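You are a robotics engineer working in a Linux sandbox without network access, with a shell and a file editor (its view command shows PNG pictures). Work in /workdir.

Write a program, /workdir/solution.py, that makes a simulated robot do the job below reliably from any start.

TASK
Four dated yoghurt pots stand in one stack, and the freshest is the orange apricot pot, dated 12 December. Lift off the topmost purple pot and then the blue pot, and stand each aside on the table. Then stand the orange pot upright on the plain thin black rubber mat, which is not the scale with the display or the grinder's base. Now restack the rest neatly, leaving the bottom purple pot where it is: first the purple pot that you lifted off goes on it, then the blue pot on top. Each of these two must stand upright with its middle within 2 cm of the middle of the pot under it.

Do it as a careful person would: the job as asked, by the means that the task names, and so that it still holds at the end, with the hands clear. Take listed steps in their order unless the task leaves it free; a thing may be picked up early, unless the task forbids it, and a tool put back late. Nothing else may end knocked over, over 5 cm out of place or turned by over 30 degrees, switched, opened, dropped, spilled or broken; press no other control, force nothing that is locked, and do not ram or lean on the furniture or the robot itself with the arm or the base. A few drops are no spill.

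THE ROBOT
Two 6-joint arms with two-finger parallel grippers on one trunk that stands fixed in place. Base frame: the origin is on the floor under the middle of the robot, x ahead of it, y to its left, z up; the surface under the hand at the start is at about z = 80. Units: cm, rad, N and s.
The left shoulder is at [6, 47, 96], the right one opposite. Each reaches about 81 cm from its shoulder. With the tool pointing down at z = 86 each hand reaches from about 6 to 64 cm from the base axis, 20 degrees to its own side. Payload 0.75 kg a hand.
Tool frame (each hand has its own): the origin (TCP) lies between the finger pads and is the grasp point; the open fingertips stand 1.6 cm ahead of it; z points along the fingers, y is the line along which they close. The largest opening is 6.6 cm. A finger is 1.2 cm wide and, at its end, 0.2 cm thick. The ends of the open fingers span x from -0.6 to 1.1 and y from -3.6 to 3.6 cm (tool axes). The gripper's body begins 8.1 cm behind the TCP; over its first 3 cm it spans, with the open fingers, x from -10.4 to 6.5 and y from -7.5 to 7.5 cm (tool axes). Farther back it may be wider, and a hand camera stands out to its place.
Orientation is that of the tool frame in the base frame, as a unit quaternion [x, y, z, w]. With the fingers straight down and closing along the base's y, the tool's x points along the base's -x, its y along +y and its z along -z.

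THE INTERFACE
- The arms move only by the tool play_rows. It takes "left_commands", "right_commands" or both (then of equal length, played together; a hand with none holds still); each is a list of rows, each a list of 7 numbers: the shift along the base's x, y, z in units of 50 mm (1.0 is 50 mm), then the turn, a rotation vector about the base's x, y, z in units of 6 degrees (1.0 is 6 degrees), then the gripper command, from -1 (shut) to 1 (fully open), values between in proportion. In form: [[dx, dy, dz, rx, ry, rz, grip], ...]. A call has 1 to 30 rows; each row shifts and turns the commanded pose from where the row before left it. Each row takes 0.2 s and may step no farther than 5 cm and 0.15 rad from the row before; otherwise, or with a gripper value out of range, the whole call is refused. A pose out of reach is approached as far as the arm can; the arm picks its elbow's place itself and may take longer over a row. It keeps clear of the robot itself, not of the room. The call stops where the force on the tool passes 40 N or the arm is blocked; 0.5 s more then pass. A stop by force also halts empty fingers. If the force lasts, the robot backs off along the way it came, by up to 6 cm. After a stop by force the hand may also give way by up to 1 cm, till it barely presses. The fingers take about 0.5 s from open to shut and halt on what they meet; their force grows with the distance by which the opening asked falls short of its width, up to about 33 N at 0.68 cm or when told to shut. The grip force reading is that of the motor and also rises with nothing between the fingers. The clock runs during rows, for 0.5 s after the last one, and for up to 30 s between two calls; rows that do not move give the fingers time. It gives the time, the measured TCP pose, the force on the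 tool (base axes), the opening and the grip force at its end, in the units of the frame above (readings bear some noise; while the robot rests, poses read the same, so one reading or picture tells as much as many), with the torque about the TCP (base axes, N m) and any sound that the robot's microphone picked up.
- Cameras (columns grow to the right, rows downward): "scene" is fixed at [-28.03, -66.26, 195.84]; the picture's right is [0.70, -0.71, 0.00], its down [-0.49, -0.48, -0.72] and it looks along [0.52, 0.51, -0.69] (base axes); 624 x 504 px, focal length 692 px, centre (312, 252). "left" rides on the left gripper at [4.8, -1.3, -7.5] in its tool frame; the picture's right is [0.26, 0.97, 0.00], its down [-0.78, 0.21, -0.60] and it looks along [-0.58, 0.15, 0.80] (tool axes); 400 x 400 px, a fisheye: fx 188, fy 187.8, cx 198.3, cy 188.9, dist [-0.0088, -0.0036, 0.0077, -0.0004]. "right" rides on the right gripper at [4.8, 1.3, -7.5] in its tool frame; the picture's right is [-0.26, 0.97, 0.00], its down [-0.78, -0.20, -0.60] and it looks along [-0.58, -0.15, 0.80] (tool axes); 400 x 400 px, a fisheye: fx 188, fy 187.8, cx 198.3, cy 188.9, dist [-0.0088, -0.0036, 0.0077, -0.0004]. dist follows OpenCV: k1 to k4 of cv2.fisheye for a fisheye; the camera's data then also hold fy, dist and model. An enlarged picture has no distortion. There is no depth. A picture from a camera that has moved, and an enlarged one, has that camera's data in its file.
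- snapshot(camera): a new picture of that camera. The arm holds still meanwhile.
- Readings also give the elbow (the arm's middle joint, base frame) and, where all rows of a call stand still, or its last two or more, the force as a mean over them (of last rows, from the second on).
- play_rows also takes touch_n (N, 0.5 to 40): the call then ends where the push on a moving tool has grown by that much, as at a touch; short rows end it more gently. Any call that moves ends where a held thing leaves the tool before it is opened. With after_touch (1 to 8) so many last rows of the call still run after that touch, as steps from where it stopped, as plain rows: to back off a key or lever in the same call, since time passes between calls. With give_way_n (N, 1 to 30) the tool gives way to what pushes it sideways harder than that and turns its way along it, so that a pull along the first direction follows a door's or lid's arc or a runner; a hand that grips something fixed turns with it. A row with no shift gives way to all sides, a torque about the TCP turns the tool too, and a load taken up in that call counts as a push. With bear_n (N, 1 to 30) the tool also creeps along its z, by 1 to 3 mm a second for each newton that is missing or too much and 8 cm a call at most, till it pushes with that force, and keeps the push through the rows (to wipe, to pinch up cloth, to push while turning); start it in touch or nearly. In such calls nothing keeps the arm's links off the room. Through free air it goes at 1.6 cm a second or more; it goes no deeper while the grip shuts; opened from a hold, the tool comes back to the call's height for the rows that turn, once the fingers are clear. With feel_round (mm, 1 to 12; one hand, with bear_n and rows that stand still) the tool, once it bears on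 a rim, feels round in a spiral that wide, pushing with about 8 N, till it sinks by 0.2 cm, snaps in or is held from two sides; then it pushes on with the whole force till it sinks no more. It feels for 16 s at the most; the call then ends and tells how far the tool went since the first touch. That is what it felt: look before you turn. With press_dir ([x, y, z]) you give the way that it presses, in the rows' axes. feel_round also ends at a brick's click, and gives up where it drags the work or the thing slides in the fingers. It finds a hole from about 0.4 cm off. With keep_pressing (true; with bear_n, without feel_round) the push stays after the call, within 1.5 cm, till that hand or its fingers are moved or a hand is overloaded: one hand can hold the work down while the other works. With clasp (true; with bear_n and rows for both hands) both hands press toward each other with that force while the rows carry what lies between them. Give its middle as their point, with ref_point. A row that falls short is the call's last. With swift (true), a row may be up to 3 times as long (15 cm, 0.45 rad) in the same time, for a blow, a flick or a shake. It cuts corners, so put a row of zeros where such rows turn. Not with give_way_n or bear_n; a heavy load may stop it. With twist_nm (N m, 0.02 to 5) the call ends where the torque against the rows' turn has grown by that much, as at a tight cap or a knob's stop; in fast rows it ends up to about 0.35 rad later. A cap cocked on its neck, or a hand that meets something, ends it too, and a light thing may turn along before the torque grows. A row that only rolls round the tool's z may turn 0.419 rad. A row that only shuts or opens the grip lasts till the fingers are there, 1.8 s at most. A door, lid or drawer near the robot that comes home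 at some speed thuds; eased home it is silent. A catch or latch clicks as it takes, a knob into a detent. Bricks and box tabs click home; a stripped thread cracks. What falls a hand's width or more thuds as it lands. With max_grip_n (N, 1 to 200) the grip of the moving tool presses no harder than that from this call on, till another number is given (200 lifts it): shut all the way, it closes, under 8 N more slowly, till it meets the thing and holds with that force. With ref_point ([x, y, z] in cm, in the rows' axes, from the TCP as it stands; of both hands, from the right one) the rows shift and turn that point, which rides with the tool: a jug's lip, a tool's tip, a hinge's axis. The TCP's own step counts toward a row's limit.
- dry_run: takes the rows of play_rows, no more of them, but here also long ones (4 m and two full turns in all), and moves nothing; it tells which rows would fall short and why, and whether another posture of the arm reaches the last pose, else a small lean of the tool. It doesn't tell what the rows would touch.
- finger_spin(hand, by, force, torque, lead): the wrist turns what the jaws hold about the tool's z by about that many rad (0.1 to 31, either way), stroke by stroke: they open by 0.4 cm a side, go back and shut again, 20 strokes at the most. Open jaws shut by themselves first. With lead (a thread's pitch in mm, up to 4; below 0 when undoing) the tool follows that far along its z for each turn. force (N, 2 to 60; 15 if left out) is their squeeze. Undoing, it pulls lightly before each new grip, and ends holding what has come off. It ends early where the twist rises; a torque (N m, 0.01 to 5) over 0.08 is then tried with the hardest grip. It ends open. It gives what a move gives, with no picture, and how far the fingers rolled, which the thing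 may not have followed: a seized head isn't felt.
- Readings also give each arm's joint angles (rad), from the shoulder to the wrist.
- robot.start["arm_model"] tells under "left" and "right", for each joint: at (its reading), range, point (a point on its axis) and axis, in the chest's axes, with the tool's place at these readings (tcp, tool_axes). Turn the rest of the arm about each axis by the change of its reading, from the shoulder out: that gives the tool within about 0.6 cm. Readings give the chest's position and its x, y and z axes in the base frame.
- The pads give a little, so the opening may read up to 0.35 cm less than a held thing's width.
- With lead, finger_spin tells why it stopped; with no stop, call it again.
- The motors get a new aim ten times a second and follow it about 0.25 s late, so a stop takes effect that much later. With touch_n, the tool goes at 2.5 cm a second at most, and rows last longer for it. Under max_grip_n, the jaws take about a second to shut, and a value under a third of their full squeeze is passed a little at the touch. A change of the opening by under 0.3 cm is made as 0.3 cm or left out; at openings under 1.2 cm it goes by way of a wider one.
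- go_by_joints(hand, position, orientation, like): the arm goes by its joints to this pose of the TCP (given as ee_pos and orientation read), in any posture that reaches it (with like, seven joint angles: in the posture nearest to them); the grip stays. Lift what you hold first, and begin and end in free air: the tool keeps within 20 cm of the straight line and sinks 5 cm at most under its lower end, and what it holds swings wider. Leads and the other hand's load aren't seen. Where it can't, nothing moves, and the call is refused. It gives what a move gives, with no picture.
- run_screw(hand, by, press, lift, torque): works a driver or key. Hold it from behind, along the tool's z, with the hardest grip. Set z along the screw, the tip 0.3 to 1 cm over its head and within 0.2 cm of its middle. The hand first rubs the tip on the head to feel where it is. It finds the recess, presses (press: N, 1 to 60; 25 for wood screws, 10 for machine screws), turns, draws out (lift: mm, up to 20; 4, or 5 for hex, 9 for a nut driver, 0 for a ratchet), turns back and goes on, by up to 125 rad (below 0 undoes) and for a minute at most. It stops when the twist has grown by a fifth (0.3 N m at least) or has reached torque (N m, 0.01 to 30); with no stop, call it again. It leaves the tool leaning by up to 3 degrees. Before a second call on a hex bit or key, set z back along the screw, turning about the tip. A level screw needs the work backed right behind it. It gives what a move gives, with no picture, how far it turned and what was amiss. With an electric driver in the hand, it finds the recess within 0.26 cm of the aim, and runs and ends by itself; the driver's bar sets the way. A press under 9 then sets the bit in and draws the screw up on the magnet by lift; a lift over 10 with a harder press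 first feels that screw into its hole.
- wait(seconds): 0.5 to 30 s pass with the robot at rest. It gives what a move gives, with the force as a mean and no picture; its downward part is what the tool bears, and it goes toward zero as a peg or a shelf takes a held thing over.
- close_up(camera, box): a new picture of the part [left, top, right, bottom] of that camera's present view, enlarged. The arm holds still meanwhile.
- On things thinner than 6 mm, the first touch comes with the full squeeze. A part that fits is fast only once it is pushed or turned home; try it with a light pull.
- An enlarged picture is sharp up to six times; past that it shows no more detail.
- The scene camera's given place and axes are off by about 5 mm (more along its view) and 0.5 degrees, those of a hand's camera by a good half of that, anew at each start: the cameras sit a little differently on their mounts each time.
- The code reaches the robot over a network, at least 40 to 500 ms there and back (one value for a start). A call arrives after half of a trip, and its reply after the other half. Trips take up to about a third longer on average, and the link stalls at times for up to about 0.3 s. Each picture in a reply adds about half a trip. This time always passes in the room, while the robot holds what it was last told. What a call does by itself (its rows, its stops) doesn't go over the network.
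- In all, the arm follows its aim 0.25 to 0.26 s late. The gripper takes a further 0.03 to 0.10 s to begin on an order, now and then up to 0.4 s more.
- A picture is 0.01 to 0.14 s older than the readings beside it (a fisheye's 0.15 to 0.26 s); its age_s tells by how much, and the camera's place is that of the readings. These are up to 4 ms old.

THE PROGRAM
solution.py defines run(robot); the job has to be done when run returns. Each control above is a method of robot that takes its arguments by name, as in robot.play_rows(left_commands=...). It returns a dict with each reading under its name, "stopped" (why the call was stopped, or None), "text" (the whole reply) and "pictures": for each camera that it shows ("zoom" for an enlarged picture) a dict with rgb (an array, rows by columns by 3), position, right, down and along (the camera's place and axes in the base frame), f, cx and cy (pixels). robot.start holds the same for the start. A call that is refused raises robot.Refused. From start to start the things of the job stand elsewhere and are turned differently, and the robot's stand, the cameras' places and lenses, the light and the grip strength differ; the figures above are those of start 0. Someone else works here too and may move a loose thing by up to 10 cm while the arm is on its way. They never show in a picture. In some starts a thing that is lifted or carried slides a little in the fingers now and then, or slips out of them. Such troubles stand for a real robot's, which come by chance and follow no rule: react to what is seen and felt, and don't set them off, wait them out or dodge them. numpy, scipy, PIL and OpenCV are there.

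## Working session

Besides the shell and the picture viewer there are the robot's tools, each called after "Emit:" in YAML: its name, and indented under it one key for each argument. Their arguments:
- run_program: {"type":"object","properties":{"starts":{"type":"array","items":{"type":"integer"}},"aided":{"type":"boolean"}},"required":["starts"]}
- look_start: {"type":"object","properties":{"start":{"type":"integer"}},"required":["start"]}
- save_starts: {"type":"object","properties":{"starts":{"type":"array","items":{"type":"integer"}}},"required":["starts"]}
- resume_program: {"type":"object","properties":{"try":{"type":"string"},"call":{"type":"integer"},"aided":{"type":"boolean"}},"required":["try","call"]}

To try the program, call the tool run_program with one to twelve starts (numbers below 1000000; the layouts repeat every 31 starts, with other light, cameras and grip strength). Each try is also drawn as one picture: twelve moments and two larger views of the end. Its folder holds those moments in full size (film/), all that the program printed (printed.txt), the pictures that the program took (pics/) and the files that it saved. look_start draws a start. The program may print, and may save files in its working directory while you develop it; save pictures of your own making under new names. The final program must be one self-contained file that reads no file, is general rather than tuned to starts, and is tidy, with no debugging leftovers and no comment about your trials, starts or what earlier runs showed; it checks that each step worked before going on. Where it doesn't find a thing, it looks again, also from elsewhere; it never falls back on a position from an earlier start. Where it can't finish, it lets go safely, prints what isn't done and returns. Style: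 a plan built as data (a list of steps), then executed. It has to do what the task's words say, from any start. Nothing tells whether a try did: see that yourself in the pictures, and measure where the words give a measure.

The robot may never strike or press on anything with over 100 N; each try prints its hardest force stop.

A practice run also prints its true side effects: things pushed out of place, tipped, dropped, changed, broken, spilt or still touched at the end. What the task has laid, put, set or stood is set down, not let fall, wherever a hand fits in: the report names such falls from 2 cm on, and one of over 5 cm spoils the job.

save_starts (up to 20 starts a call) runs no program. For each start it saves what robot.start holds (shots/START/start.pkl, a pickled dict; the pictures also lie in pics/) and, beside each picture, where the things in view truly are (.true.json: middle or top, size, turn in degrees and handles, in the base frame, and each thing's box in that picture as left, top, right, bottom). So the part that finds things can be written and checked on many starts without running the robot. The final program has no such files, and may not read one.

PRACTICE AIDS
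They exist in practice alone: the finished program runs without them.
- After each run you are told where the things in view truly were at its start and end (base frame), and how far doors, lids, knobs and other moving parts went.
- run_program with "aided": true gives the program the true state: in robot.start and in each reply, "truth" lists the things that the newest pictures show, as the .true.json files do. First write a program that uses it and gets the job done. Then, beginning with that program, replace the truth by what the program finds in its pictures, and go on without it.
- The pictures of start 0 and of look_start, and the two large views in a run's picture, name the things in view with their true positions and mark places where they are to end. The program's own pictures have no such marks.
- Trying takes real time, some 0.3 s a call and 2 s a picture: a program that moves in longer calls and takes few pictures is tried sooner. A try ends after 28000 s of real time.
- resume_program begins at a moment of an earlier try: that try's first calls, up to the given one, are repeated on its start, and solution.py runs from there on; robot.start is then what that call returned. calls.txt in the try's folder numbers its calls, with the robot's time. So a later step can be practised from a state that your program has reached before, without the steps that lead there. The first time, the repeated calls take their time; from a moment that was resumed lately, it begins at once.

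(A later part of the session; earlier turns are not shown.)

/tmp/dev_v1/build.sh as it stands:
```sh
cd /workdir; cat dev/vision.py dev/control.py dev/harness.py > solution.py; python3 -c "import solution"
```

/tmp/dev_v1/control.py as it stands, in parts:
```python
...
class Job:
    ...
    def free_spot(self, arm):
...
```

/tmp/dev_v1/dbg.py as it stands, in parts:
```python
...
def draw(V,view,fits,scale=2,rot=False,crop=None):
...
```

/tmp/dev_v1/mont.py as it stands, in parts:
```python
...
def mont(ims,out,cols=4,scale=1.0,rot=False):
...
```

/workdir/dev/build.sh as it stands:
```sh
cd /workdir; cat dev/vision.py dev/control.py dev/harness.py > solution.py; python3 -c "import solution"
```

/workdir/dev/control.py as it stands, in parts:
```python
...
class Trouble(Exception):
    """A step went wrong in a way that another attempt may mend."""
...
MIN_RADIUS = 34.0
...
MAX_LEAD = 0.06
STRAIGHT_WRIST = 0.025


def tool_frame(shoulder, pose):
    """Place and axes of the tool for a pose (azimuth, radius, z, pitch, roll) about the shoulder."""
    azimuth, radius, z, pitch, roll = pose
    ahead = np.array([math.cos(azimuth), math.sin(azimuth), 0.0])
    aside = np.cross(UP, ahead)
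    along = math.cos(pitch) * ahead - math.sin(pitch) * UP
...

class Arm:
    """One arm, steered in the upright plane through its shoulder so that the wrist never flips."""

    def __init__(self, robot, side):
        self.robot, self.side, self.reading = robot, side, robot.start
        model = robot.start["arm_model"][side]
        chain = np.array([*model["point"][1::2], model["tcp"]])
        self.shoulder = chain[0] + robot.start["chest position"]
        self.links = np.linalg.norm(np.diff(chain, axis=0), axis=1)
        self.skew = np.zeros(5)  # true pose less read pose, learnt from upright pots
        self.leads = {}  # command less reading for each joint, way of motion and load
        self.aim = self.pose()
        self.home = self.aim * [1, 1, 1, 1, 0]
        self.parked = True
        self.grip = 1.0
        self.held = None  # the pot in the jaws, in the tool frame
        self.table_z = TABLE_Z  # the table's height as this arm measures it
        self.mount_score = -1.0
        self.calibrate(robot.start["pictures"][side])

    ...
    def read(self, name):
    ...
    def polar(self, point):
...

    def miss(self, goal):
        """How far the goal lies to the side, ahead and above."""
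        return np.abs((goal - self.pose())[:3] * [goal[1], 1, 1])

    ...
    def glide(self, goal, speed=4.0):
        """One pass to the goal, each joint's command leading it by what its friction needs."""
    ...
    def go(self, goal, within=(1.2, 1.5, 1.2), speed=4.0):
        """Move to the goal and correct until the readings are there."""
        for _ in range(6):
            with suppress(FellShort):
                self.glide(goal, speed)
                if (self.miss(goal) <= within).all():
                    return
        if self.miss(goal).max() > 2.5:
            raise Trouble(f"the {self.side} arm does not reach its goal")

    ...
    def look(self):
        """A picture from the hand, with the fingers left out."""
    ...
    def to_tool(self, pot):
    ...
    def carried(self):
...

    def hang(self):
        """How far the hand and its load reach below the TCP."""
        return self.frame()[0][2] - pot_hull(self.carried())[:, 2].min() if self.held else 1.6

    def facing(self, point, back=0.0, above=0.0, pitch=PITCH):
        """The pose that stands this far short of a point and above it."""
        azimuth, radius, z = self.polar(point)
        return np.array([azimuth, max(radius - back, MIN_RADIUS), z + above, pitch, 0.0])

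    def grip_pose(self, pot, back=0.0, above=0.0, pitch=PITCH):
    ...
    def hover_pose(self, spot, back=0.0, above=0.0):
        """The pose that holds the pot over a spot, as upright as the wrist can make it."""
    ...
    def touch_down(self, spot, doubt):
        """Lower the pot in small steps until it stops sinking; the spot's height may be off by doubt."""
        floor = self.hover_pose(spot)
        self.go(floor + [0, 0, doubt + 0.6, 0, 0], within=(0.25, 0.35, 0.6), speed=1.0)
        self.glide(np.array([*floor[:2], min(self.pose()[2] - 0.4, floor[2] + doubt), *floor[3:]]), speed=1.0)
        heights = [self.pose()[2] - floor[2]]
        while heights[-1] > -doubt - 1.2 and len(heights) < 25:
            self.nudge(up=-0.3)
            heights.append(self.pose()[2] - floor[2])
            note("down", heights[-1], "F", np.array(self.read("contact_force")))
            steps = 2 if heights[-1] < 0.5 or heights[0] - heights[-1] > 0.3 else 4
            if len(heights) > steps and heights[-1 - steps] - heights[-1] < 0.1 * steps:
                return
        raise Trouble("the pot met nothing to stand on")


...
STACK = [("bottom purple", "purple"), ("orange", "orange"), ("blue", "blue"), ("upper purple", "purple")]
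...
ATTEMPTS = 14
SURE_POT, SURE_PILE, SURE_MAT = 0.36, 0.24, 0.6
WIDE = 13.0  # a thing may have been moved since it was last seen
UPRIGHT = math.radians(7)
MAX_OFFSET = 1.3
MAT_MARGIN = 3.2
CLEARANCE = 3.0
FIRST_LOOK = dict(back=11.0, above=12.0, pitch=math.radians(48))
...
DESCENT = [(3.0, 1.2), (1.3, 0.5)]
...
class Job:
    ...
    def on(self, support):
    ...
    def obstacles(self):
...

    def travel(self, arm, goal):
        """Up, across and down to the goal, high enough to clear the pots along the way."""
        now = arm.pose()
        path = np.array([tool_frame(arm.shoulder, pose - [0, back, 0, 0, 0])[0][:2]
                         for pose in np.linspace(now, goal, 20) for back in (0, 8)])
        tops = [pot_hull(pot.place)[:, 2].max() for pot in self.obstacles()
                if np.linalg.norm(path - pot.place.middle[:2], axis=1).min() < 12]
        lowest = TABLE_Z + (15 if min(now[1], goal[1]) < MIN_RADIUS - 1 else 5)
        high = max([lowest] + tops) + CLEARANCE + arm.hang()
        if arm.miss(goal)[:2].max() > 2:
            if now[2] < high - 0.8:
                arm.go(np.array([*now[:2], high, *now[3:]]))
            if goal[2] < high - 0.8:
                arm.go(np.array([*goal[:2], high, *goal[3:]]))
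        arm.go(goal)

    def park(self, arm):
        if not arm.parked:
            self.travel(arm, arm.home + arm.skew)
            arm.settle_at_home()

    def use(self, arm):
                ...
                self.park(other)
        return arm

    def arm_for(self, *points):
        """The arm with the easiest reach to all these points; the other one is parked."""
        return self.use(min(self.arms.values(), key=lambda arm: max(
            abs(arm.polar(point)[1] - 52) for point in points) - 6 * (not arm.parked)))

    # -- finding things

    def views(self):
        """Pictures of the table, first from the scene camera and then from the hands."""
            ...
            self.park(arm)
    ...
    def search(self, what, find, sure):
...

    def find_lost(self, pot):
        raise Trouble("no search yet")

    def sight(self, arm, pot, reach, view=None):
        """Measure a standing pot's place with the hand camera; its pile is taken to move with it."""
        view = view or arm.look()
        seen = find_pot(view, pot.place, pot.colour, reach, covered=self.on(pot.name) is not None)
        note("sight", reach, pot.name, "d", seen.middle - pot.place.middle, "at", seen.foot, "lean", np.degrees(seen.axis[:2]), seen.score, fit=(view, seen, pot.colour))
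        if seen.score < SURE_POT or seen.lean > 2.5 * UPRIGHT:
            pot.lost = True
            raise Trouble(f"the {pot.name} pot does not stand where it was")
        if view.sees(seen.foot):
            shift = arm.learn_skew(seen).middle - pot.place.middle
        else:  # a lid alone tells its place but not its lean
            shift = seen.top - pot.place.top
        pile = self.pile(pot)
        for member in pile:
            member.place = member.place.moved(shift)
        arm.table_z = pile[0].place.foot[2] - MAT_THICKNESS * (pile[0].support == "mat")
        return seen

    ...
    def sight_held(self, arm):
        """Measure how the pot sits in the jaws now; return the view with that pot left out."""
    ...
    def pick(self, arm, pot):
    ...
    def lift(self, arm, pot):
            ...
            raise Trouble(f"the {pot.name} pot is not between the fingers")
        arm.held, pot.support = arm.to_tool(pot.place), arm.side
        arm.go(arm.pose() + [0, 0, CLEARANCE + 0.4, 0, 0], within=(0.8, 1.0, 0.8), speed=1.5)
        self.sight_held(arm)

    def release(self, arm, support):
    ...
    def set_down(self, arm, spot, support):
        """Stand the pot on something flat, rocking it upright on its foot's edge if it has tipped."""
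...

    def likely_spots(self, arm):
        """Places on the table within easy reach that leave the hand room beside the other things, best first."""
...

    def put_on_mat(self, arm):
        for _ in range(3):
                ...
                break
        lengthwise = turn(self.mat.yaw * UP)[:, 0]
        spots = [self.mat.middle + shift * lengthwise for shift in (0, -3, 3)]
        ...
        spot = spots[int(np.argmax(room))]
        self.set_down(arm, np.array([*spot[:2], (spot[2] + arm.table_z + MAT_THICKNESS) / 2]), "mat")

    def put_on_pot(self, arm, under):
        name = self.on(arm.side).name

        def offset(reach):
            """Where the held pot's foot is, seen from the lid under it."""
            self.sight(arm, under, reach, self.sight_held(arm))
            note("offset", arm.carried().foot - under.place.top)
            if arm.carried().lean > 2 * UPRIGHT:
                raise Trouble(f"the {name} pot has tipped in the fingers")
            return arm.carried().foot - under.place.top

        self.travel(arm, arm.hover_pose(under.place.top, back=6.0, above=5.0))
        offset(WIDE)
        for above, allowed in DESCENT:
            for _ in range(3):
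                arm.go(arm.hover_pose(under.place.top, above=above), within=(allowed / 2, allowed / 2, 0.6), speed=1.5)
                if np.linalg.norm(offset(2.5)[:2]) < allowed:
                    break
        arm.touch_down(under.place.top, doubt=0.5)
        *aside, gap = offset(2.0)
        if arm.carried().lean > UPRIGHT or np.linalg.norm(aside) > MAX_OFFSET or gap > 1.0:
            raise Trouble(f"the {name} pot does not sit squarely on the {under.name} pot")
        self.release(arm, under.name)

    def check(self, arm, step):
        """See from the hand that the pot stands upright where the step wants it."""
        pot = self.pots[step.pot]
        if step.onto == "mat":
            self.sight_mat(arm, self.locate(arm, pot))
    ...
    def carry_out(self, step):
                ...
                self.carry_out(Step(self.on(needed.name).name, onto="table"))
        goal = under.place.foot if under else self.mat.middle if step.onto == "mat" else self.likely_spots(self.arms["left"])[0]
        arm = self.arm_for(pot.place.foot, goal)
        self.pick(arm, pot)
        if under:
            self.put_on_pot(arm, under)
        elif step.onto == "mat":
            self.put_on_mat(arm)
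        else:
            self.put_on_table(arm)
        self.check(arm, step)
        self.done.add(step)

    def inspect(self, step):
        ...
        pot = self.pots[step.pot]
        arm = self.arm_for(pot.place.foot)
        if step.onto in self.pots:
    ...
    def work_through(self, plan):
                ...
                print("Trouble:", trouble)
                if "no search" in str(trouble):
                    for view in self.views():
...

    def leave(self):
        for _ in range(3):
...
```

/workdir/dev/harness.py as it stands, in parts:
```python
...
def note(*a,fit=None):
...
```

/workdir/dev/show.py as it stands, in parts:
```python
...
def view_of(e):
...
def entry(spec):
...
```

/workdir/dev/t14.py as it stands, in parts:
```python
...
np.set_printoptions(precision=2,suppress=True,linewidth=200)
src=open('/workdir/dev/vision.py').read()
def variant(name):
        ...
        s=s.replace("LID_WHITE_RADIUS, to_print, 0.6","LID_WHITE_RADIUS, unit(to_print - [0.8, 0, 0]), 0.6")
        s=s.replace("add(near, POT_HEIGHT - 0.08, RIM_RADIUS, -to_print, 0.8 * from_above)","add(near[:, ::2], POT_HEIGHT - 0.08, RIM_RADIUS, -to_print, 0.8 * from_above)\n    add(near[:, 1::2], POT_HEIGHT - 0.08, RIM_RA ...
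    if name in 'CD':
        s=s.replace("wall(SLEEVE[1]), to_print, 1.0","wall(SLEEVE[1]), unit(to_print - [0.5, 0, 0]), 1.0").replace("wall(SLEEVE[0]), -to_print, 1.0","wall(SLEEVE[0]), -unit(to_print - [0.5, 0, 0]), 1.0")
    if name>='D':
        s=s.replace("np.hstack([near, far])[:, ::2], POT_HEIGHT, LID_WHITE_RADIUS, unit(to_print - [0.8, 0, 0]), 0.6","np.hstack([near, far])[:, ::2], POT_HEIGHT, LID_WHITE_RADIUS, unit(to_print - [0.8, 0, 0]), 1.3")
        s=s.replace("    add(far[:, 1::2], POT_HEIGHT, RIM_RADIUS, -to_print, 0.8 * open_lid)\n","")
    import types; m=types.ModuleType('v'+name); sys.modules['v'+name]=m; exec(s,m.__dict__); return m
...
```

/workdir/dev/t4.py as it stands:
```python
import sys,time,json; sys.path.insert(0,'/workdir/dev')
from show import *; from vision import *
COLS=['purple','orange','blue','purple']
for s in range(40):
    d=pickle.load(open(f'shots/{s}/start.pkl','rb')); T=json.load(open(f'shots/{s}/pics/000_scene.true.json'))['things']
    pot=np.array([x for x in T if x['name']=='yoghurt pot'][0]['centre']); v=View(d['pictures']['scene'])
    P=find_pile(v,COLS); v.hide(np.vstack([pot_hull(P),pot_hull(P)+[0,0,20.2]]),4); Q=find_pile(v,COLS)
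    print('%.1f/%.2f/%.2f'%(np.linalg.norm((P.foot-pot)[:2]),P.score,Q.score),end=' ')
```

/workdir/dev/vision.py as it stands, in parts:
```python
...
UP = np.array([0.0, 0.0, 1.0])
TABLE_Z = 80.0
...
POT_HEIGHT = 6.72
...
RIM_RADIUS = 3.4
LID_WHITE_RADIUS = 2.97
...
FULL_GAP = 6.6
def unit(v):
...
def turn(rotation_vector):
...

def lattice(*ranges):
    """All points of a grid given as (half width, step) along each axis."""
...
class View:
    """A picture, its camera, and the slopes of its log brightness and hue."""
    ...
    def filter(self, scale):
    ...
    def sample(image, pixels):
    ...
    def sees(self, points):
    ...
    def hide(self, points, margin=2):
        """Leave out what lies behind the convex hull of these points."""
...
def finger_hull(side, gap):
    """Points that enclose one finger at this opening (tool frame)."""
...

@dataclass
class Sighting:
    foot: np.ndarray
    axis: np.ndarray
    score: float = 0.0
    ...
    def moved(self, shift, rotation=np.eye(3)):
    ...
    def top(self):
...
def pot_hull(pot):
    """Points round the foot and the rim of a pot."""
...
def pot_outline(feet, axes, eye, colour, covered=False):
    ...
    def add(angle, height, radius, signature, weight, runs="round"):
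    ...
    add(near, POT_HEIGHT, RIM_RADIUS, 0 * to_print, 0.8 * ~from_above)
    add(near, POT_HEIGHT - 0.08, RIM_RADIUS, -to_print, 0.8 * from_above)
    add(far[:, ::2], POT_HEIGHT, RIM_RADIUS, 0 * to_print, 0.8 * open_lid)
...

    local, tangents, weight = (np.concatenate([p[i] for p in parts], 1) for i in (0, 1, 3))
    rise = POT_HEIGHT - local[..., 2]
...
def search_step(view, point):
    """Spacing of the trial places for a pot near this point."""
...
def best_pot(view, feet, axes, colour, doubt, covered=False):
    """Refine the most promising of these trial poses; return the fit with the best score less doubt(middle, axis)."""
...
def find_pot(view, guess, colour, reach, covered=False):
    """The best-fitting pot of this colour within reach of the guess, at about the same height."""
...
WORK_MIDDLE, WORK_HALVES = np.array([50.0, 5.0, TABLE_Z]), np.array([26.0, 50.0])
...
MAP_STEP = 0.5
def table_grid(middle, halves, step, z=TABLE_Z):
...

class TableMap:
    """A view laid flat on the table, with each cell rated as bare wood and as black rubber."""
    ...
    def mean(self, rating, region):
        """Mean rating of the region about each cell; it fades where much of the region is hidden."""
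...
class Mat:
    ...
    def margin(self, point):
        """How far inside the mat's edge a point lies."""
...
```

```bash
cd /workdir; python3 - <<'E'
p='dev/vision.py'; s=open(p).read()
a=s.index("    add(near, POT_HEIGHT - 0.08"); b=s.index("    local, tangents, weight = (np")
s=s[:a]+'''    add(near[:, ::2], POT_HEIGHT - 0.08, RIM_RADIUS, -to_print, 0.8 * from_above)
    add(near[:, 1::2], POT_HEIGHT - 0.08, RIM_RADIUS, 0 * to_print, 0.8 * from_above)
    add(far[:, ::2], POT_HEIGHT, RIM_RADIUS, 0 * to_print, 0.8 * open_lid)
    add(np.hstack([near, far])[:, ::2], POT_HEIGHT, LID_WHITE_RADIUS, unit(to_print - [0.8, 0, 0]), 1.3 * open_lid)

'''+s[b:]
open(p,'w').write(s)
E
python3 - <<'E'
import sys; sys.path.insert(0,'/workdir/dev')
from show import *
from vision import *
ims=[]
for spec in ['012_16:37','012_16:26','012_18:26']:
    e=entry(spec); v=view_of(e); f=Sighting(*e['fit']); r=find_pot(v,f,'orange',12); v.hide(pot_hull(r),4); w=find_pot(v,Sighting(f.foot+[1,2,0],UP),'orange',12)
    print(spec,r.score,w.score,w.foot-r.foot)
    ims.append(draw(V,v,[(w,'orange',False)],3,True,400))
mont(ims,'/tmp/a.png',4)
E
python3 dev/t13.py 'runs/012_*'; python3 dev/t4.py | tail -5
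```

```text
012_16:37 0.716941229395451 0.3198686672025607 [ 7.02522427 -3.21587429  2.28886837]
012_16:26 0.6990443485138235 0.22103125389711645 [-5.92134935 -1.74331958 -1.4862523 ]
012_18:26 0.6646689185039439 0.39077217190412683 [ 3.40568395 13.78286042 -3.04525096]
start22 67 [ 0.32  0.7  -0.15  0.42  0.68  2.98  4.72]
-1 0.5 22 median [ 0.13  0.12 -0.04  0.68  0.71 -0.02  0.52] max [0.39 0.38 0.07 0.75 0.77 0.08 5.07] min [ 0.01  0.01 -0.26  0.47  0.61 -0.02  0.1 ]
0.5 2.3 24 median [ 0.11  0.1  -0.01  0.66  0.7   1.38  0.47] max [1.44 0.44 0.17 0.75 0.78 2.28 3.55] min [ 0.01  0.02 -0.15  0.43  0.57  0.88  0.12]
2.3 5 24 median [ 0.14  0.11 -0.06  0.63  0.69  3.08  0.55] max [1.07 0.7  0.11 0.77 0.8  3.58 4.72] min [ 0.01  0.01 -0.15  0.42  0.61  2.58  0.2 ]
1.0/0.30/0.14 1.5/0.44/0.15 1.8/0.43/0.14 0.9/0.37/0.08 1.5/0.52/0.14 0.9/0.44/0.12 1.8/0.56/0.12 0.7/0.48/0.15 0.8/0.40/0.17 0.5/0.41/0.17 1.5/0.58/0.08 3.0/0.42/0.11 1.2/0.41/0.09 1.0/0.54/0.13 0.7/0.28/0.11 0.8/0.48/0.16 0.6/0.41/0.14 0.1/0.45/0.16 1.2/0.49/0.14 0.7/0.46/0.09 0.2/0.44/0.13 1.1/0.50/0.14 0.9/0.41/0.12 1.8/0.52/0.15 0.7/0.47/0.16 0.1/0.52/0.14 0.8/0.44/0.16 1.4/0.44/0.11 1.5/0.54/0.09 0.7/0.49/0.12 0.9/0.52/0.12 1.0/0.49/0.13 1.1/0.46/0.12 0.7/0.46/0.14 1.0/0.46/0.19 2.2/0.41/0.08 1.1/0.40/0.16 1.1/0.48/0.16 0.4/0.48/0.13 0.1/0.40/0.14 
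```

View /tmp/a.png

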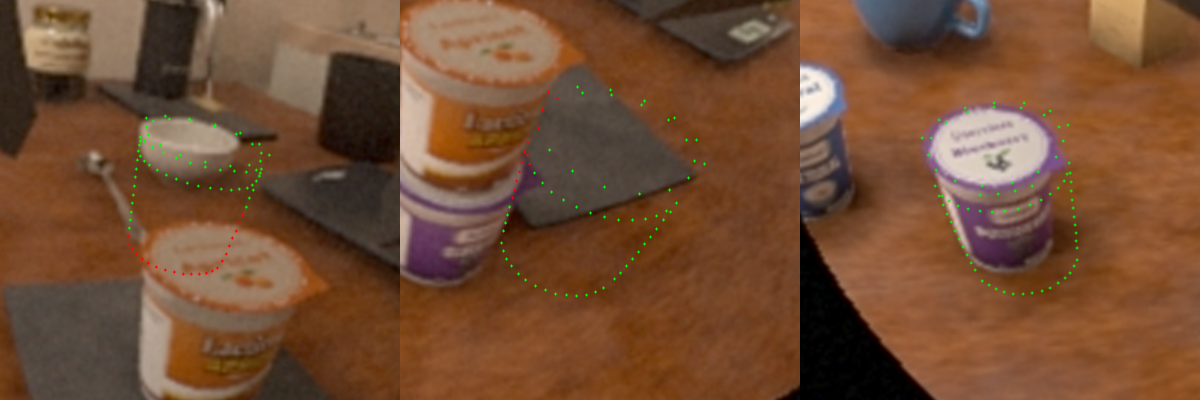

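```bash
cd /workdir; python3 - <<'E'
p='dev/vision.py'; s=open(p).read()
s=s.replace('''class TableMap:''','''def find_stray_pot(view, colour):
    """The pot of this colour that the view shows best, standing anywhere on the table."""
    def doubt(middles, axes):
        return 0.01 * np.square(middles[..., 2] - TABLE_Z - POT_HEIGHT / 2) + 2 * (1 - axes[..., 2])

    feet = table_grid(WORK_MIDDLE, WORK_HALVES, search_step(view, WORK_MIDDLE))
    feet = feet[view.sees(feet + UP * POT_HEIGHT / 2)]
    return best_pot(view, feet, UP, colour, doubt) if len(feet) else None


class TableMap:''')
open(p,'w').write(s)

p='dev/control.py'; s=open(p).read()
def rep(a,b,n=1):
    global s
    assert s.count(a)>=1,a
    s=s.replace(a,b)
def between(a,b,new):
    global s
    i=s.index(a); j=s.index(b,i); s=s[:i]+new+s[j:]
rep('''STRAIGHT_WRIST = 0.025
''','''STRAIGHT_WRIST = 0.025
BLOCKED_FORCE = 18.0
# Points on the open fingers and on the underside of the gripper, its camera and the wrist (tool frame).
HAND = np.vstack([finger_hull(1, FULL_GAP), finger_hull(-1, FULL_GAP),
                  [3.0, 0, -9.5] + lattice((0, 1), (7.5, 2.5), (1.5, 3)),
                  [6.5, 0, -9.0] + lattice((0, 1), (3, 3), (0, 1)),
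                  [4.5, 0, -20.0] + lattice((0, 1), (4, 4), (8, 4))])
''')
rep('''        self.mount_score = -1.0
''','''        self.survey = None  # its latest map of the places to set pots aside
        self.mount_score = -1.0
''')
rep('''    def miss(self, goal):''','''    def body(self, pose):
        """Points that enclose the hand and its load in this pose."""
        place, axes = tool_frame(self.shoulder, pose)
        return place + (np.vstack([HAND, pot_hull(self.held)]) if self.held else HAND) @ axes.T

    def miss(self, goal):''')
rep('''                    return
        if self.miss(goal).max() > 2.5:''','''                    return
            if self.read("contact_force")[2] > BLOCKED_FORCE:
                self.glide(self.pose() + [0, 0, 1.5, 0, 0], speed=1.0)
                raise Trouble(f"something is in the {self.side} arm's way")
        if self.miss(goal).max() > 2.5:''')
between('''    def hang(self):''','''    def facing(self''','')
between('''    def travel(self, arm, goal):''','''    def park(self''','''    def room(self, arm, point, *ignored):
        """How wide a berth the hand gives other pots when it goes to a pot standing at this point."""
        body = np.vstack([arm.body(arm.grip_pose(Sighting(point, UP), back)) for back in (0, 4, 8)])
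        gaps = [np.maximum(distances(body, pot.place.middle) - RIM_RADIUS, body[:, 2] - pot.place.top[2]).min()
                for pot in self.obstacles() if pot not in ignored]
        return min(gaps + [CLEARANCE])

    def safe_height(self, arm, poses, berth):
        """The least height at which the hand clears the table and every pot within this berth of it."""
        body = np.vstack([arm.body(pose) - pose[2] * UP for pose in poses])
        heights = [pot_hull(pot.place)[:, 2].max() - body[distances(body, pot.place.middle) < RIM_RADIUS + berth, 2]
                   for pot in self.obstacles()]
        return np.hstack(heights + [arm.table_z - body[:, 2]]).max()

    def travel(self, arm, goal):
        """Up, across and down to the goal, high enough to clear the pots along the way."""
        now = arm.pose()
        goal = with_height(goal, max(goal[2], self.safe_height(arm, [goal], berth=2.0) + 2))
        path = np.linspace(now, goal, 20)
        lowest = TABLE_Z + (17 if min(now[1], goal[1]) < MIN_RADIUS - 1 else 7)
        high = max(self.safe_height(arm, path, berth=5.5), self.safe_height(arm, path[::4], berth=-9) + 5, lowest)
        high += CLEARANCE
        if arm.miss(goal)[:2].max() > 2:
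            for pose in (now, goal):
                if pose[2] < high - 0.8:
                    arm.go(with_height(pose, high))
        arm.go(goal)

''')
rep('''        lowest = TABLE_Z + (17 if min(now[1], goal[1]) < MIN_RADIUS - 1 else 7)
        high = max(self.safe_height(arm, path, berth=5.5), self.safe_height(arm, path[::4], berth=-9) + 5, lowest)
        high += CLEARANCE
''','''        lowest = TABLE_Z + (17 if min(now[1], goal[1]) < MIN_RADIUS - 1 else 9)
        high = max(self.safe_height(arm, path, berth=5.5), lowest) + CLEARANCE
''')
rep('''class Arm:''','''def with_height(pose, z):
    return np.array([*pose[:2], z, *pose[3:]])


class Arm:''')
rep('''self.glide(np.array([*floor[:2], min(self.pose()[2] - 0.4, floor[2] + doubt), *floor[3:]]), speed=1.0)''','''self.glide(with_height(floor, min(self.pose()[2] - 0.4, floor[2] + doubt)), speed=1.0)''')
between('''    def arm_for(self''','''    # -- finding things''','''    def arm_for(self, pots, *points):
        """The arm with the easiest and clearest reach to these pots and points; the other one is parked."""
        own = [member for pot in pots for member in self.pile(pot)]

        def effort(arm):
            return 4 * arm.parked + max(abs(arm.polar(point)[1] - 52) + 10 * (CLEARANCE - self.room(arm, point, *own))
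                                        for point in [*(pot.place.foot for pot in pots), *points])

        return self.use(min(self.arms.values(), key=effort))

''')
between('''    def find_lost(self''','''    def sight(self''','''    def find_lost(self, pot):
        """Look for a pot where it was and all over the table, and work out what it stands on."""
        pile = self.pile(pot)
        twins = [other for other in self.obstacles() if other.colour == pot.colour and other is not pot]

        def find(view):
            for twin in twins:
                view.hide(pot_hull(find_pot(view, twin.place, twin.colour, 5.0, bool(self.on(twin.name)))))
            fits = [find_pot(view, pot.place, pot.colour, WIDE, pot is not pile[-1]), find_stray_pot(view, pot.colour)]
            return max(filter(None, fits), key=lambda fit: fit.score)

        seen = self.search(f"{pot.name} pot", find, SURE_POT)
        if seen.foot[2] < TABLE_Z + POT_HEIGHT / 2:
            pot.support = "mat" if self.mat and self.mat.margin(seen.foot) > 0 else "table"
        shift = seen.middle - pot.place.middle
        for member in self.pile(pot):
            member.place = member.place.moved(shift)
        pot.lost = False

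''')
between('''    def likely_spots(self''','''    def put_on_mat(self''','''    def free_spot(self, arm, *maps):
        """A place on the table, within easy reach, that leaves the hand room beside the other things."""
        base = self.pots[STACK[0][0]].place.foot
        spots = table_grid(base + [4, 0, 0], (13, 40), 1.5, arm.table_z)
        azimuth, radius, _ = np.transpose([arm.polar(spot) for spot in spots])
        cost = distances(spots, base) + 3 * np.abs(radius - 48)

        def beside(points):
            """Where these points lie from each spot: to the side and ahead, as the arm points."""
            flat = points[:, :2] - arm.shoulder[:2]
            return (np.abs(flat @ [-np.sin(azimuth), np.cos(azimuth)]),
                    flat @ [np.cos(azimuth), np.sin(azimuth)] - radius)

        aside, ahead = beside(np.array([pot.place.middle for pot in self.obstacles()]))
        cost += 30 * (np.maximum(14 - aside, 0) * (np.abs(ahead) < 24)).sum(0)
        if self.mat:
            cost += 30 * np.maximum([self.mat.margin(spot) + 8 for spot in spots], 0)
        for plan in maps:
            aside, ahead = beside(plan.cells[::2, ::2][(plan.seen & ~plan.wood)[::2, ::2]])
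            cost += (np.clip(np.minimum(11 - aside, 8 - ahead), 0, 4) * (ahead > -12)).sum(0)
        if maps:
            cost += 40 * np.min([1 - plan.share_seen(spots, 5.0) for plan in maps], 0)
        return spots[cost.argmin()]

    def map_table(self, arm, view, middle):
        for pot in self.obstacles():
            view.hide(pot_hull(pot.place), 8)
        return TableMap(view, middle, (30, 30), arm.table_z)

    def survey(self, arm):
        """Look down with the empty hand on where a pot could be set aside."""
        spot = self.free_spot(arm)
        self.travel(arm, arm.facing(spot, back=14.0, above=28.0, pitch=math.radians(80)))
        view = arm.look()
        arm.survey = self.map_table(arm, view, spot)
        note("survey", spot, self.free_spot(arm, arm.survey), fit=(view, None, None))

    def put_on_table(self, arm):
        maps = [arm.survey] if arm.survey else []
        spot = self.free_spot(arm, *maps)
        for _ in range(3):
            self.travel(arm, arm.hover_pose(spot, back=10.0, above=10.0))
            view = self.sight_held(arm)
            maps.append(self.map_table(arm, view, spot))
            before, spot = spot, self.free_spot(arm, *maps)
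            note("spot", before, spot, fit=(view, None, None))
            if distances(spot, before) < 5:
                break
        self.set_down(arm, spot, "table")

''')
between('''        lengthwise = turn(self.mat.yaw''','''        self.set_down(arm, np.array([*spot[:2], (spot''','''        spots = self.mat.middle + lattice((4.5, 1.5), (1.5, 1.5), (0, 1)) @ turn(self.mat.yaw * UP).T
        spot = min(spots, key=lambda spot: distances(spot, self.mat.middle) - 3 * self.room(arm, spot))
''')
between('''    def put_on_pot(self''','''    def check(self''','''    def put_on_pot(self, arm, under):
        name, gripped = self.on(arm.side).name, arm.grasp

        def offset(reach):
            """Where the held pot's foot is, seen from the lid under it."""
            view = self.sight_held(arm)
            if np.linalg.norm(arm.held.foot - gripped.foot) > MAX_SLIDE:
                raise Trouble(f"the {name} pot has slid in the fingers")
            self.sight(arm, under, reach, view)
            note("offset", arm.carried().foot - under.place.top)
            return arm.carried().foot - under.place.top

        self.travel(arm, arm.hover_pose(under.place.top, back=6.0, above=5.0))
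        offset(WIDE)
        for above, allowed in DESCENT:
            for _ in range(3):
                arm.go(arm.hover_pose(under.place.top, above=above), within=(allowed / 2, allowed / 2, 0.6), speed=1.5)
                if distances(offset(2.5), 0 * UP) < allowed:
                    break
        for allowed in (0.7, 0.9, MAX_OFFSET):
            arm.touch_down(under.place.top, doubt=0.5)
            miss = offset(2.0)
            if distances(miss, 0 * UP) < allowed and miss[2] < 0.6 and arm.carried().lean < 1.3 * UPRIGHT:
                return self.release(arm, under.name)
            arm.go(arm.pose() + [0, 0, 1.8, 0, 0], within=(0.8, 1.0, 0.6), speed=1.0)
        raise Trouble(f"the {name} pot does not sit squarely on the {under.name} pot")

''')
s=s.replace("distances(offset(2.5), 0 * UP)","math.hypot(*offset(2.5)[:2])").replace("distances(miss, 0 * UP)","math.hypot(*miss[:2])")
rep('''        arm.held, pot.support = arm.to_tool(pot.place), arm.side
''','''        arm.held = arm.grasp = arm.to_tool(pot.place)
        pot.support = arm.side
''')
rep('''        self.held = None  # the pot in the jaws, in the tool frame
''','''        self.held = self.grasp = None  # the pot in the jaws (tool frame), now and as it was taken
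''')
rep("MAX_OFFSET = 1.3\n","MAX_OFFSET = 1.3\nMAX_SLIDE = 1.0\n")
rep("SURE_POT, SURE_PILE, SURE_MAT = 0.36, 0.24, 0.6","SURE_POT, SURE_PILE, SURE_MAT = 0.42, 0.23, 0.6")
between('''        goal = under.place.foot if under''','''        self.pick(arm, pot)''','''        if under:
            arm = self.arm_for([pot, under])
        elif step.onto == "mat":
            arm = self.arm_for([pot], self.mat.middle)
        else:
            arm = self.arm_for([pot], self.free_spot(self.arms["left"]))
            self.survey(arm)
''')
rep("arm = self.arm_for(pot.place.foot)","arm = self.arm_for([pot])")
between('''                if "no search" in str(trouble):''','''    def leave(self''','''
''')
open(p,'w').write(s)
p='dev/vision.py'; s=open(p).read()
rep('''def lattice(*ranges):''','''def distances(points, point):
    """Level distances, whatever the heights."""
    return np.linalg.norm((points - point)[..., :2], axis=-1)


def lattice(*ranges):''')
rep('''

@dataclass
class Mat:''','''
    def share_seen(self, spots, reach):
        """How much of the table within reach of each spot the map shows."""
        around = spots[:, None, :2] + lattice((reach, reach), (reach, reach)) - self.cells[0, 0, :2]
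        return View.sample(self.seen.astype(np.float32), around[..., ::-1] / MAP_STEP).mean(1)


@dataclass
class Mat:''')
open(p,'w').write(s)
E
sh dev/build.sh; python3 - <<'E'
import sys; sys.path.insert(0,'/workdir'); import solution as S
print(S.HAND[28:])
E
```

```text
[[  3.   -7.5  -9.5]
 [  3.   -5.   -9.5]
 [  3.   -2.5  -9.5]
 [  3.    0.   -9.5]
 [  3.    2.5  -9.5]
 [  3.    5.   -9.5]
 [  3.    7.5  -9.5]
 [  6.5  -3.   -9. ]
 [  6.5   0.   -9. ]
 [  6.5   3.   -9. ]
 [  4.5  -4.  -28. ]
 [  4.5  -4.  -24. ]
 [  4.5  -4.  -20. ]
 [  4.5  -4.  -16. ]
 [  4.5  -4.  -12. ]
 [  4.5   0.  -28. ]
 [  4.5   0.  -24. ]
 [  4.5   0.  -20. ]
 [  4.5   0.  -16. ]
 [  4.5   0.  -12. ]
 [  4.5   4.  -28. ]
 [  4.5   4.  -24. ]
 [  4.5   4.  -20. ]
 [  4.5   4.  -16. ]
 [  4.5   4.  -12. ]]
```

```bash
cd /workdir; sed -i 's/lattice((0, 1), (7.5, 2.5), (1.5, 3))/lattice((0, 1), (7.5, 2.5), (0, 1))/' dev/control.py; sh dev/build.sh; cat > dev/summ.py <<'E'
import sys,glob,re
for run in sorted(glob.glob(sys.argv[1])):
    t=open(run+'/notes.txt').read()
    gaps=[float(x) for x in re.findall(r'held .* gap ([0-9.]+)',t)]
    sc=[float(x) for x in re.findall(r'sight .* ([0-9.]+)\n',t)]
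    print(run[5:],'maxgap',max(gaps,default=0),'minsight',min(sc,default=0),'pivots',t.count('pivot'),'below',re.findall(r'below ([0-9.]+)',t),'margin',re.findall(r'margin (\S+)',t),[x[:70] for x in re.findall(r'TROUBLE (.*)',t)],'CRASH' if 'Traceback' in t else '')
E
```

```text
(no output)
```

Emit:
run_program:
  starts: [16,22,24,26,27,29,30,31]
  aided: true

```text
start 16: the program ran to its end; ended at 297 s after 198 calls; force stops 0; side effects: none; picture: runs/013_start16/film.png
truly, at the start (base frame, cm): yoghurt pot middle [44.0, 10.0, 103.5], turned -90.0 degrees; wooden table top [64.9, 35.0, 80.0], turned -90.0 degrees; yoghurt pot middle [44.0, 10.0, 96.8], turned -90.0 degrees; yoghurt pot middle [44.0, 10.0, 90.1], turned -90.0 degrees; tamping mat middle [51.1, -3.6, 80.3], turned -11.0 degrees; yoghurt pot middle [44.0, 10.0, 83.4], turned -90.0 degrees; basket box lid middle [59.0, 51.1, 86.4], turned to -0.0 degrees (shut 0.0, open 150.0); sponge middle [57.0, -47.0, 81.6]; basket box middle [59.4, 51.4, 83.2], turned 132.0 degrees
truly, at the end (base frame, cm): yoghurt pot middle [43.7, 10.4, 90.1], turned -89.0 degrees; wooden table top [64.9, 35.0, 80.0], turned -90.0 degrees; yoghurt pot middle [43.6, 10.3, 96.8], turned -89.0 degrees; yoghurt pot middle [51.1, -5.8, 84.0], turned -95.0 degrees; tamping mat middle [51.1, -3.6, 80.3], turned -11.0 degrees; yoghurt pot middle [43.3, 10.9, 83.4], turned -89.0 degrees; basket box lid middle [59.0, 51.1, 86.4], turned to -0.0 degrees (shut 0.0, open 150.0); sponge middle [57.0, -47.0, 81.6]; basket box middle [59.4, 51.4, 83.2], turned 132.0 degrees
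truly, parts that move: basket box lid turns from 0 (shut) to 150 (open) degrees: -0 at the start, -0 to -0 on the way, -0 at the end; tamper box lid turns from 0 (shut) to 150 (open) degrees: -0 at the start, -0 to -0 on the way, -0 at the end; kitchen scale tare button slides from 0 (shut) to 2 (open) mm: -0 at the start, -0 to -0 on the way, -0 at the end

start 22: the program ran to its end; ended at 283 s after 197 calls; force stops 0; side effects: none; picture: runs/013_start22/film.png
truly, at the start (base frame, cm): yoghurt pot middle [44.0, 10.0, 103.5], turned -90.0 degrees; wooden table top [64.9, 35.0, 80.0], turned -90.0 degrees; yoghurt pot middle [44.0, 10.0, 96.8], turned -90.0 degrees; yoghurt pot middle [44.0, 10.0, 90.1], turned -90.0 degrees; tamping mat middle [44.3, -7.9, 80.3], turned -110.0 degrees; yoghurt pot middle [44.0, 10.0, 83.4], turned -90.0 degrees; basket box lid middle [59.0, 51.1, 86.4], turned to -0.0 degrees (shut 0.0, open 150.0); sponge middle [57.0, -47.0, 81.6]; basket box middle [59.4, 51.4, 83.2], turned 132.0 degrees
truly, at the end (base frame, cm): yoghurt pot middle [44.2, 10.0, 90.1], turned -90.0 degrees; wooden table top [64.9, 35.0, 80.0], turned -90.0 degrees; yoghurt pot middle [44.2, 9.8, 96.8], turned -90.0 degrees; yoghurt pot middle [41.4, -12.1, 84.0], turned -105.0 degrees; tamping mat middle [44.3, -7.9, 80.3], turned -110.0 degrees; yoghurt pot middle [44.0, 10.0, 83.4], turned -90.0 degrees; basket box lid middle [59.0, 51.1, 86.4], turned to -0.0 degrees (shut 0.0, open 150.0); sponge middle [57.0, -47.0, 81.6]; basket box middle [59.4, 51.4, 83.2], turned 132.0 degrees
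truly, parts that move: basket box lid turns from 0 (shut) to 150 (open) degrees: -0 at the start, -0 to -0 on the way, -0 at the end; tamper box lid turns from 0 (shut) to 150 (open) degrees: -0 at the start, -0 to -0 on the way, -0 at the end; kitchen scale tare button slides from 0 (shut) to 2 (open) mm: -0 at the start, -0 to -0 on the way, -0 at the end

start 24: the program ran to its end; ended at 1021 s after 494 calls; force stops 0; side effects: none; picture: runs/013_start24/film.png
truly, at the start (base frame, cm): yoghurt pot middle [44.0, 5.0, 103.5], turned -90.0 degrees; wooden table top [64.9, 30.0, 80.0], turned -90.0 degrees; yoghurt pot middle [44.0, 5.0, 96.8], turned -90.0 degrees; yoghurt pot middle [44.0, 5.0, 90.1], turned -90.0 degrees; tamping mat middle [47.5, -17.3, 80.3], turned 13.0 degrees; yoghurt pot middle [44.0, 5.0, 83.4], turned -90.0 degrees; basket box lid middle [59.0, 46.1, 86.4], turned to -0.0 degrees (shut 0.0, open 150.0); sponge middle [57.0, -52.0, 81.6]; basket box middle [59.4, 46.4, 83.2], turned 132.0 degrees
truly, at the end (base frame, cm): yoghurt pot middle [44.0, 4.9, 90.1], turned -89.0 degrees; wooden table top [64.9, 30.0, 80.0], turned -90.0 degrees; yoghurt pot middle [47.4, 43.2, 83.4], turned -45.0 degrees; yoghurt pot middle [47.7, -17.3, 84.0], turned -109.0 degrees; tamping mat middle [47.5, -17.3, 80.3], turned 13.0 degrees; yoghurt pot middle [44.0, 5.0, 83.4], turned -90.0 degrees; basket box lid middle [59.0, 46.1, 86.4], turned to -0.0 degrees (shut 0.0, open 150.0); sponge middle [57.0, -52.0, 81.6]; basket box middle [59.4, 46.4, 83.2], turned 132.0 degrees
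truly, parts that move: basket box lid turns from 0 (shut) to 150 (open) degrees: -0 at the start, -0 to -0 on the way, -0 at the end; tamper box lid turns from 0 (shut) to 150 (open) degrees: -0 at the start, -0 to -0 on the way, -0 at the end; kitchen scale tare button slides from 0 (shut) to 2 (open) mm: -0 at the start, -0 to -0 on the way, -0 at the end
Trouble: the blue pot does not stand where it was
Trouble: the blue pot is nowhere to be seen
Trouble: the blue pot is nowhere to be seen
Trouble: the blue pot is nowhere to be seen
Trouble: the blue pot is nowhere to be seen
Trouble: the blue pot is nowhere to be seen
Trouble: the blue pot is nowhere to be seen
Trouble: the blue pot is nowhere to be seen
Trouble: the blue pot is nowhere to be seen
Trouble: the blue pot is nowhere to be seen
Trouble: the blue pot is nowhere to be seen
Trouble: the blue pot is nowhere to be seen
Trouble: the blue pot is nowhere to be seen
Trouble: the blue pot is nowhere to be seen
Not done: the blue pot onto the upper purple

start 26: the program ran to its end; ended at 294 s after 198 calls; force stops 0; side effects: none; picture: runs/013_start26/film.png
truly, at the start (base frame, cm): yoghurt pot middle [44.0, 5.0, 103.5], turned -90.0 degrees; wooden table top [64.9, 30.0, 80.0], turned -90.0 degrees; yoghurt pot middle [44.0, 5.0, 96.8], turned -90.0 degrees; yoghurt pot middle [44.0, 5.0, 90.1], turned -90.0 degrees; tamping mat middle [54.0, -14.5, 80.3], turned 102.0 degrees; yoghurt pot middle [44.0, 5.0, 83.4], turned -90.0 degrees; basket box lid middle [59.0, 46.1, 86.4], turned to -0.0 degrees (shut 0.0, open 150.0); sponge middle [57.0, -52.0, 81.6]; basket box middle [59.4, 46.4, 83.2], turned 132.0 degrees
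truly, at the end (base frame, cm): yoghurt pot middle [44.0, 4.8, 90.1], turned -91.0 degrees; wooden table top [64.9, 30.0, 80.0], turned -90.0 degrees; yoghurt pot middle [44.0, 4.8, 96.8], turned -92.0 degrees; yoghurt pot middle [54.4, -14.4, 84.0], turned -110.0 degrees; tamping mat middle [54.0, -14.5, 80.3], turned 102.0 degrees; yoghurt pot middle [44.0, 5.0, 83.4], turned -90.0 degrees; basket box lid middle [59.0, 46.1, 86.4], turned to -0.0 degrees (shut 0.0, open 150.0); sponge middle [57.0, -52.0, 81.6]; basket box middle [59.4, 46.4, 83.2], turned 132.0 degrees
truly, parts that move: basket box lid turns from 0 (shut) to 150 (open) degrees: -0 at the start, -0 to -0 on the way, -0 at the end; tamper box lid turns from 0 (shut) to 150 (open) degrees: -0 at the start, -0 to -0 on the way, -0 at the end

start 27: the program ran to its end; ended at 329 s after 206 calls; force stops 0; side effects: none; picture: runs/013_start27/film.png
truly, at the start (base frame, cm): yoghurt pot middle [44.0, 0.0, 103.5], turned -90.0 degrees; wooden table top [64.9, 25.0, 80.0], turned -90.0 degrees; yoghurt pot middle [44.0, 0.0, 96.8], turned -90.0 degrees; yoghurt pot middle [44.0, 0.0, 90.1], turned -90.0 degrees; tamping mat middle [47.5, -21.0, 80.3], turned 169.0 degrees; yoghurt pot middle [44.0, 0.0, 83.4], turned -90.0 degrees; basket box lid middle [59.0, 41.1, 86.4], turned to -0.0 degrees (shut 0.0, open 150.0); espresso cup middle [52.5, 66.0, 82.8], turned 180.0 degrees; basket box middle [59.4, 41.4, 83.2], turned 132.0 degrees; sponge middle [57.0, -57.0, 81.6]; kitchen scale middle [58.0, -41.0, 80.9], turned -90.0 degrees
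truly, at the end (base frame, cm): yoghurt pot middle [44.1, 0.0, 90.1], turned -91.0 degrees; wooden table top [64.9, 25.0, 80.0], turned -90.0 degrees; yoghurt pot middle [44.2, 0.0, 96.8], turned -91.0 degrees; yoghurt pot middle [48.4, -20.7, 84.0], turned -104.0 degrees; tamping mat middle [47.5, -21.0, 80.3], turned 169.0 degrees; yoghurt pot middle [44.0, 0.0, 83.4], turned -90.0 degrees; basket box lid middle [59.0, 41.1, 86.4], turned to -0.0 degrees (shut 0.0, open 150.0); espresso cup middle [52.5, 66.0, 82.8], turned 180.0 degrees; basket box middle [59.4, 41.4, 83.2], turned 132.0 degrees; sponge middle [57.0, -57.0, 81.6]
truly, parts that move: basket box lid turns from 0 (shut) to 150 (open) degrees: -0 at the start, -0 to -0 on the way, -0 at the end; kitchen scale tare button slides from 0 (shut) to 2 (open) mm: -0 at the start, -0 to -0 on the way, -0 at the end; tamper box lid turns from 0 (shut) to 150 (open) degrees: -0 at the start, -0 to -0 on the way, -0 at the end

start 29: the program ran to its end; ended at 295 s after 206 calls; force stops 0; side effects: none; picture: runs/013_start29/film.png
truly, at the start (base frame, cm): yoghurt pot middle [44.0, 5.0, 103.5], turned -90.0 degrees; wooden table top [64.9, 30.0, 80.0], turned -90.0 degrees; yoghurt pot middle [44.0, 5.0, 96.8], turned -90.0 degrees; yoghurt pot middle [44.0, 5.0, 90.1], turned -90.0 degrees; tamping mat middle [46.6, -13.6, 80.3], turned -64.0 degrees; yoghurt pot middle [44.0, 5.0, 83.4], turned -90.0 degrees; basket box lid middle [59.0, 46.1, 86.4], turned to -0.0 degrees (shut 0.0, open 150.0); sponge middle [57.0, -52.0, 81.6]; basket box middle [59.4, 46.4, 83.2], turned 132.0 degrees
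truly, at the end (base frame, cm): yoghurt pot middle [44.2, 4.9, 90.1], turned -89.0 degrees; wooden table top [64.9, 30.0, 80.0], turned -90.0 degrees; yoghurt pot middle [44.3, 4.8, 96.8], turned -90.0 degrees; yoghurt pot middle [47.4, -13.6, 84.0], turned -105.0 degrees; tamping mat middle [46.6, -13.6, 80.3], turned -65.0 degrees; yoghurt pot middle [44.0, 5.0, 83.4], turned -90.0 degrees; basket box lid middle [59.0, 46.1, 86.4], turned to -0.0 degrees (shut 0.0, open 150.0); sponge middle [57.0, -52.0, 81.6]; basket box middle [59.4, 46.4, 83.2], turned 132.0 degrees
truly, parts that move: basket box lid turns from 0 (shut) to 150 (open) degrees: -0 at the start, -0 to -0 on the way, -0 at the end; tamper box lid turns from 0 (shut) to 150 (open) degrees: -0 at the start, -0 to -0 on the way, -0 at the end; kitchen scale tare button slides from 0 (shut) to 2 (open) mm: -0 at the start, -0 to -0 on the way, -0 at the end

start 30: the program ran to its end; ended at 288 s after 198 calls; force stops 0; side effects: none; picture: runs/013_start30/film.png
truly, at the start (base frame, cm): yoghurt pot middle [44.0, 10.0, 103.5], turned -90.0 degrees; wooden table top [64.9, 35.0, 80.0], turned -90.0 degrees; yoghurt pot middle [44.0, 10.0, 96.8], turned -90.0 degrees; yoghurt pot middle [44.0, 10.0, 90.1], turned -90.0 degrees; tamping mat middle [48.0, -9.6, 80.3], turned -22.0 degrees; yoghurt pot middle [44.0, 10.0, 83.4], turned -90.0 degrees; basket box lid middle [59.0, 51.1, 86.4], turned to -0.0 degrees (shut 0.0, open 150.0); sponge middle [57.0, -47.0, 81.6]; basket box middle [59.4, 51.4, 83.2], turned 132.0 degrees
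truly, at the end (base frame, cm): yoghurt pot middle [44.1, 9.8, 90.1], turned -91.0 degrees; wooden table top [64.9, 35.0, 80.0], turned -90.0 degrees; yoghurt pot middle [44.2, 9.8, 96.8], turned -91.0 degrees; yoghurt pot middle [48.8, -9.7, 84.0], turned -97.0 degrees; tamping mat middle [48.0, -9.6, 80.3], turned -22.0 degrees; yoghurt pot middle [44.0, 10.0, 83.4], turned -90.0 degrees; basket box lid middle [59.0, 51.1, 86.4], turned to -0.0 degrees (shut 0.0, open 150.0); sponge middle [57.0, -47.0, 81.6]; basket box middle [59.4, 51.4, 83.2], turned 132.0 degrees
truly, parts that move: basket box lid turns from 0 (shut) to 150 (open) degrees: -0 at the start, -0 to -0 on the way, -0 at the end; tamper box lid turns from 0 (shut) to 150 (open) degrees: -0 at the start, -0 to -0 on the way, -0 at the end; kitchen scale tare button slides from 0 (shut) to 2 (open) mm: -0 at the start, -0 to -0 on the way, -0 at the end

start 31: the program ran to its end; ended at 324 s after 204 calls; force stops 0; side effects: none; picture: runs/013_start31/film.png
truly, at the start (base frame, cm): yoghurt pot middle [44.0, 0.0, 103.5], turned -90.0 degrees; wooden table top [64.9, 25.0, 80.0], turned -90.0 degrees; yoghurt pot middle [44.0, 0.0, 96.8], turned -90.0 degrees; yoghurt pot middle [44.0, 0.0, 90.1], turned -90.0 degrees; tamping mat middle [44.6, -17.7, 80.3], turned -152.0 degrees; yoghurt pot middle [44.0, 0.0, 83.4], turned -90.0 degrees; basket box lid middle [59.0, 41.1, 86.4], turned to -0.0 degrees (shut 0.0, open 150.0); espresso cup middle [52.5, 66.0, 82.8], turned 180.0 degrees; basket box middle [59.4, 41.4, 83.2], turned 132.0 degrees; sponge middle [57.0, -57.0, 81.6]; kitchen scale middle [58.0, -41.0, 80.9], turned -90.0 degrees
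truly, at the end (base frame, cm): yoghurt pot middle [44.3, -0.3, 90.1], turned -90.0 degrees; wooden table top [64.9, 25.0, 80.0], turned -90.0 degrees; yoghurt pot middle [44.2, -0.4, 96.8], turned -90.0 degrees; yoghurt pot middle [45.1, -17.3, 84.0], turned -105.0 degrees; tamping mat middle [44.6, -17.7, 80.3], turned -153.0 degrees; yoghurt pot middle [44.0, 0.0, 83.4], turned -90.0 degrees; basket box lid middle [59.0, 41.1, 86.4], turned to -0.0 degrees (shut 0.0, open 150.0); basket box middle [59.4, 41.4, 83.2], turned 132.0 degrees; sponge middle [57.0, -57.0, 81.6]; kitchen scale middle [58.0, -41.0, 80.9], turned -90.0 degrees
truly, parts that move: basket box lid turns from 0 (shut) to 150 (open) degrees: -0 at the start, -0 to -0 on the way, -0 at the end; tamper box lid turns from 0 (shut) to 150 (open) degrees: -0 at the start, -0 to -0 on the way, -0 at the end; kitchen scale tare button slides from 0 (shut) to 2 (open) mm: -0 at the start, -0 to -0 on the way, -0 at the end
```

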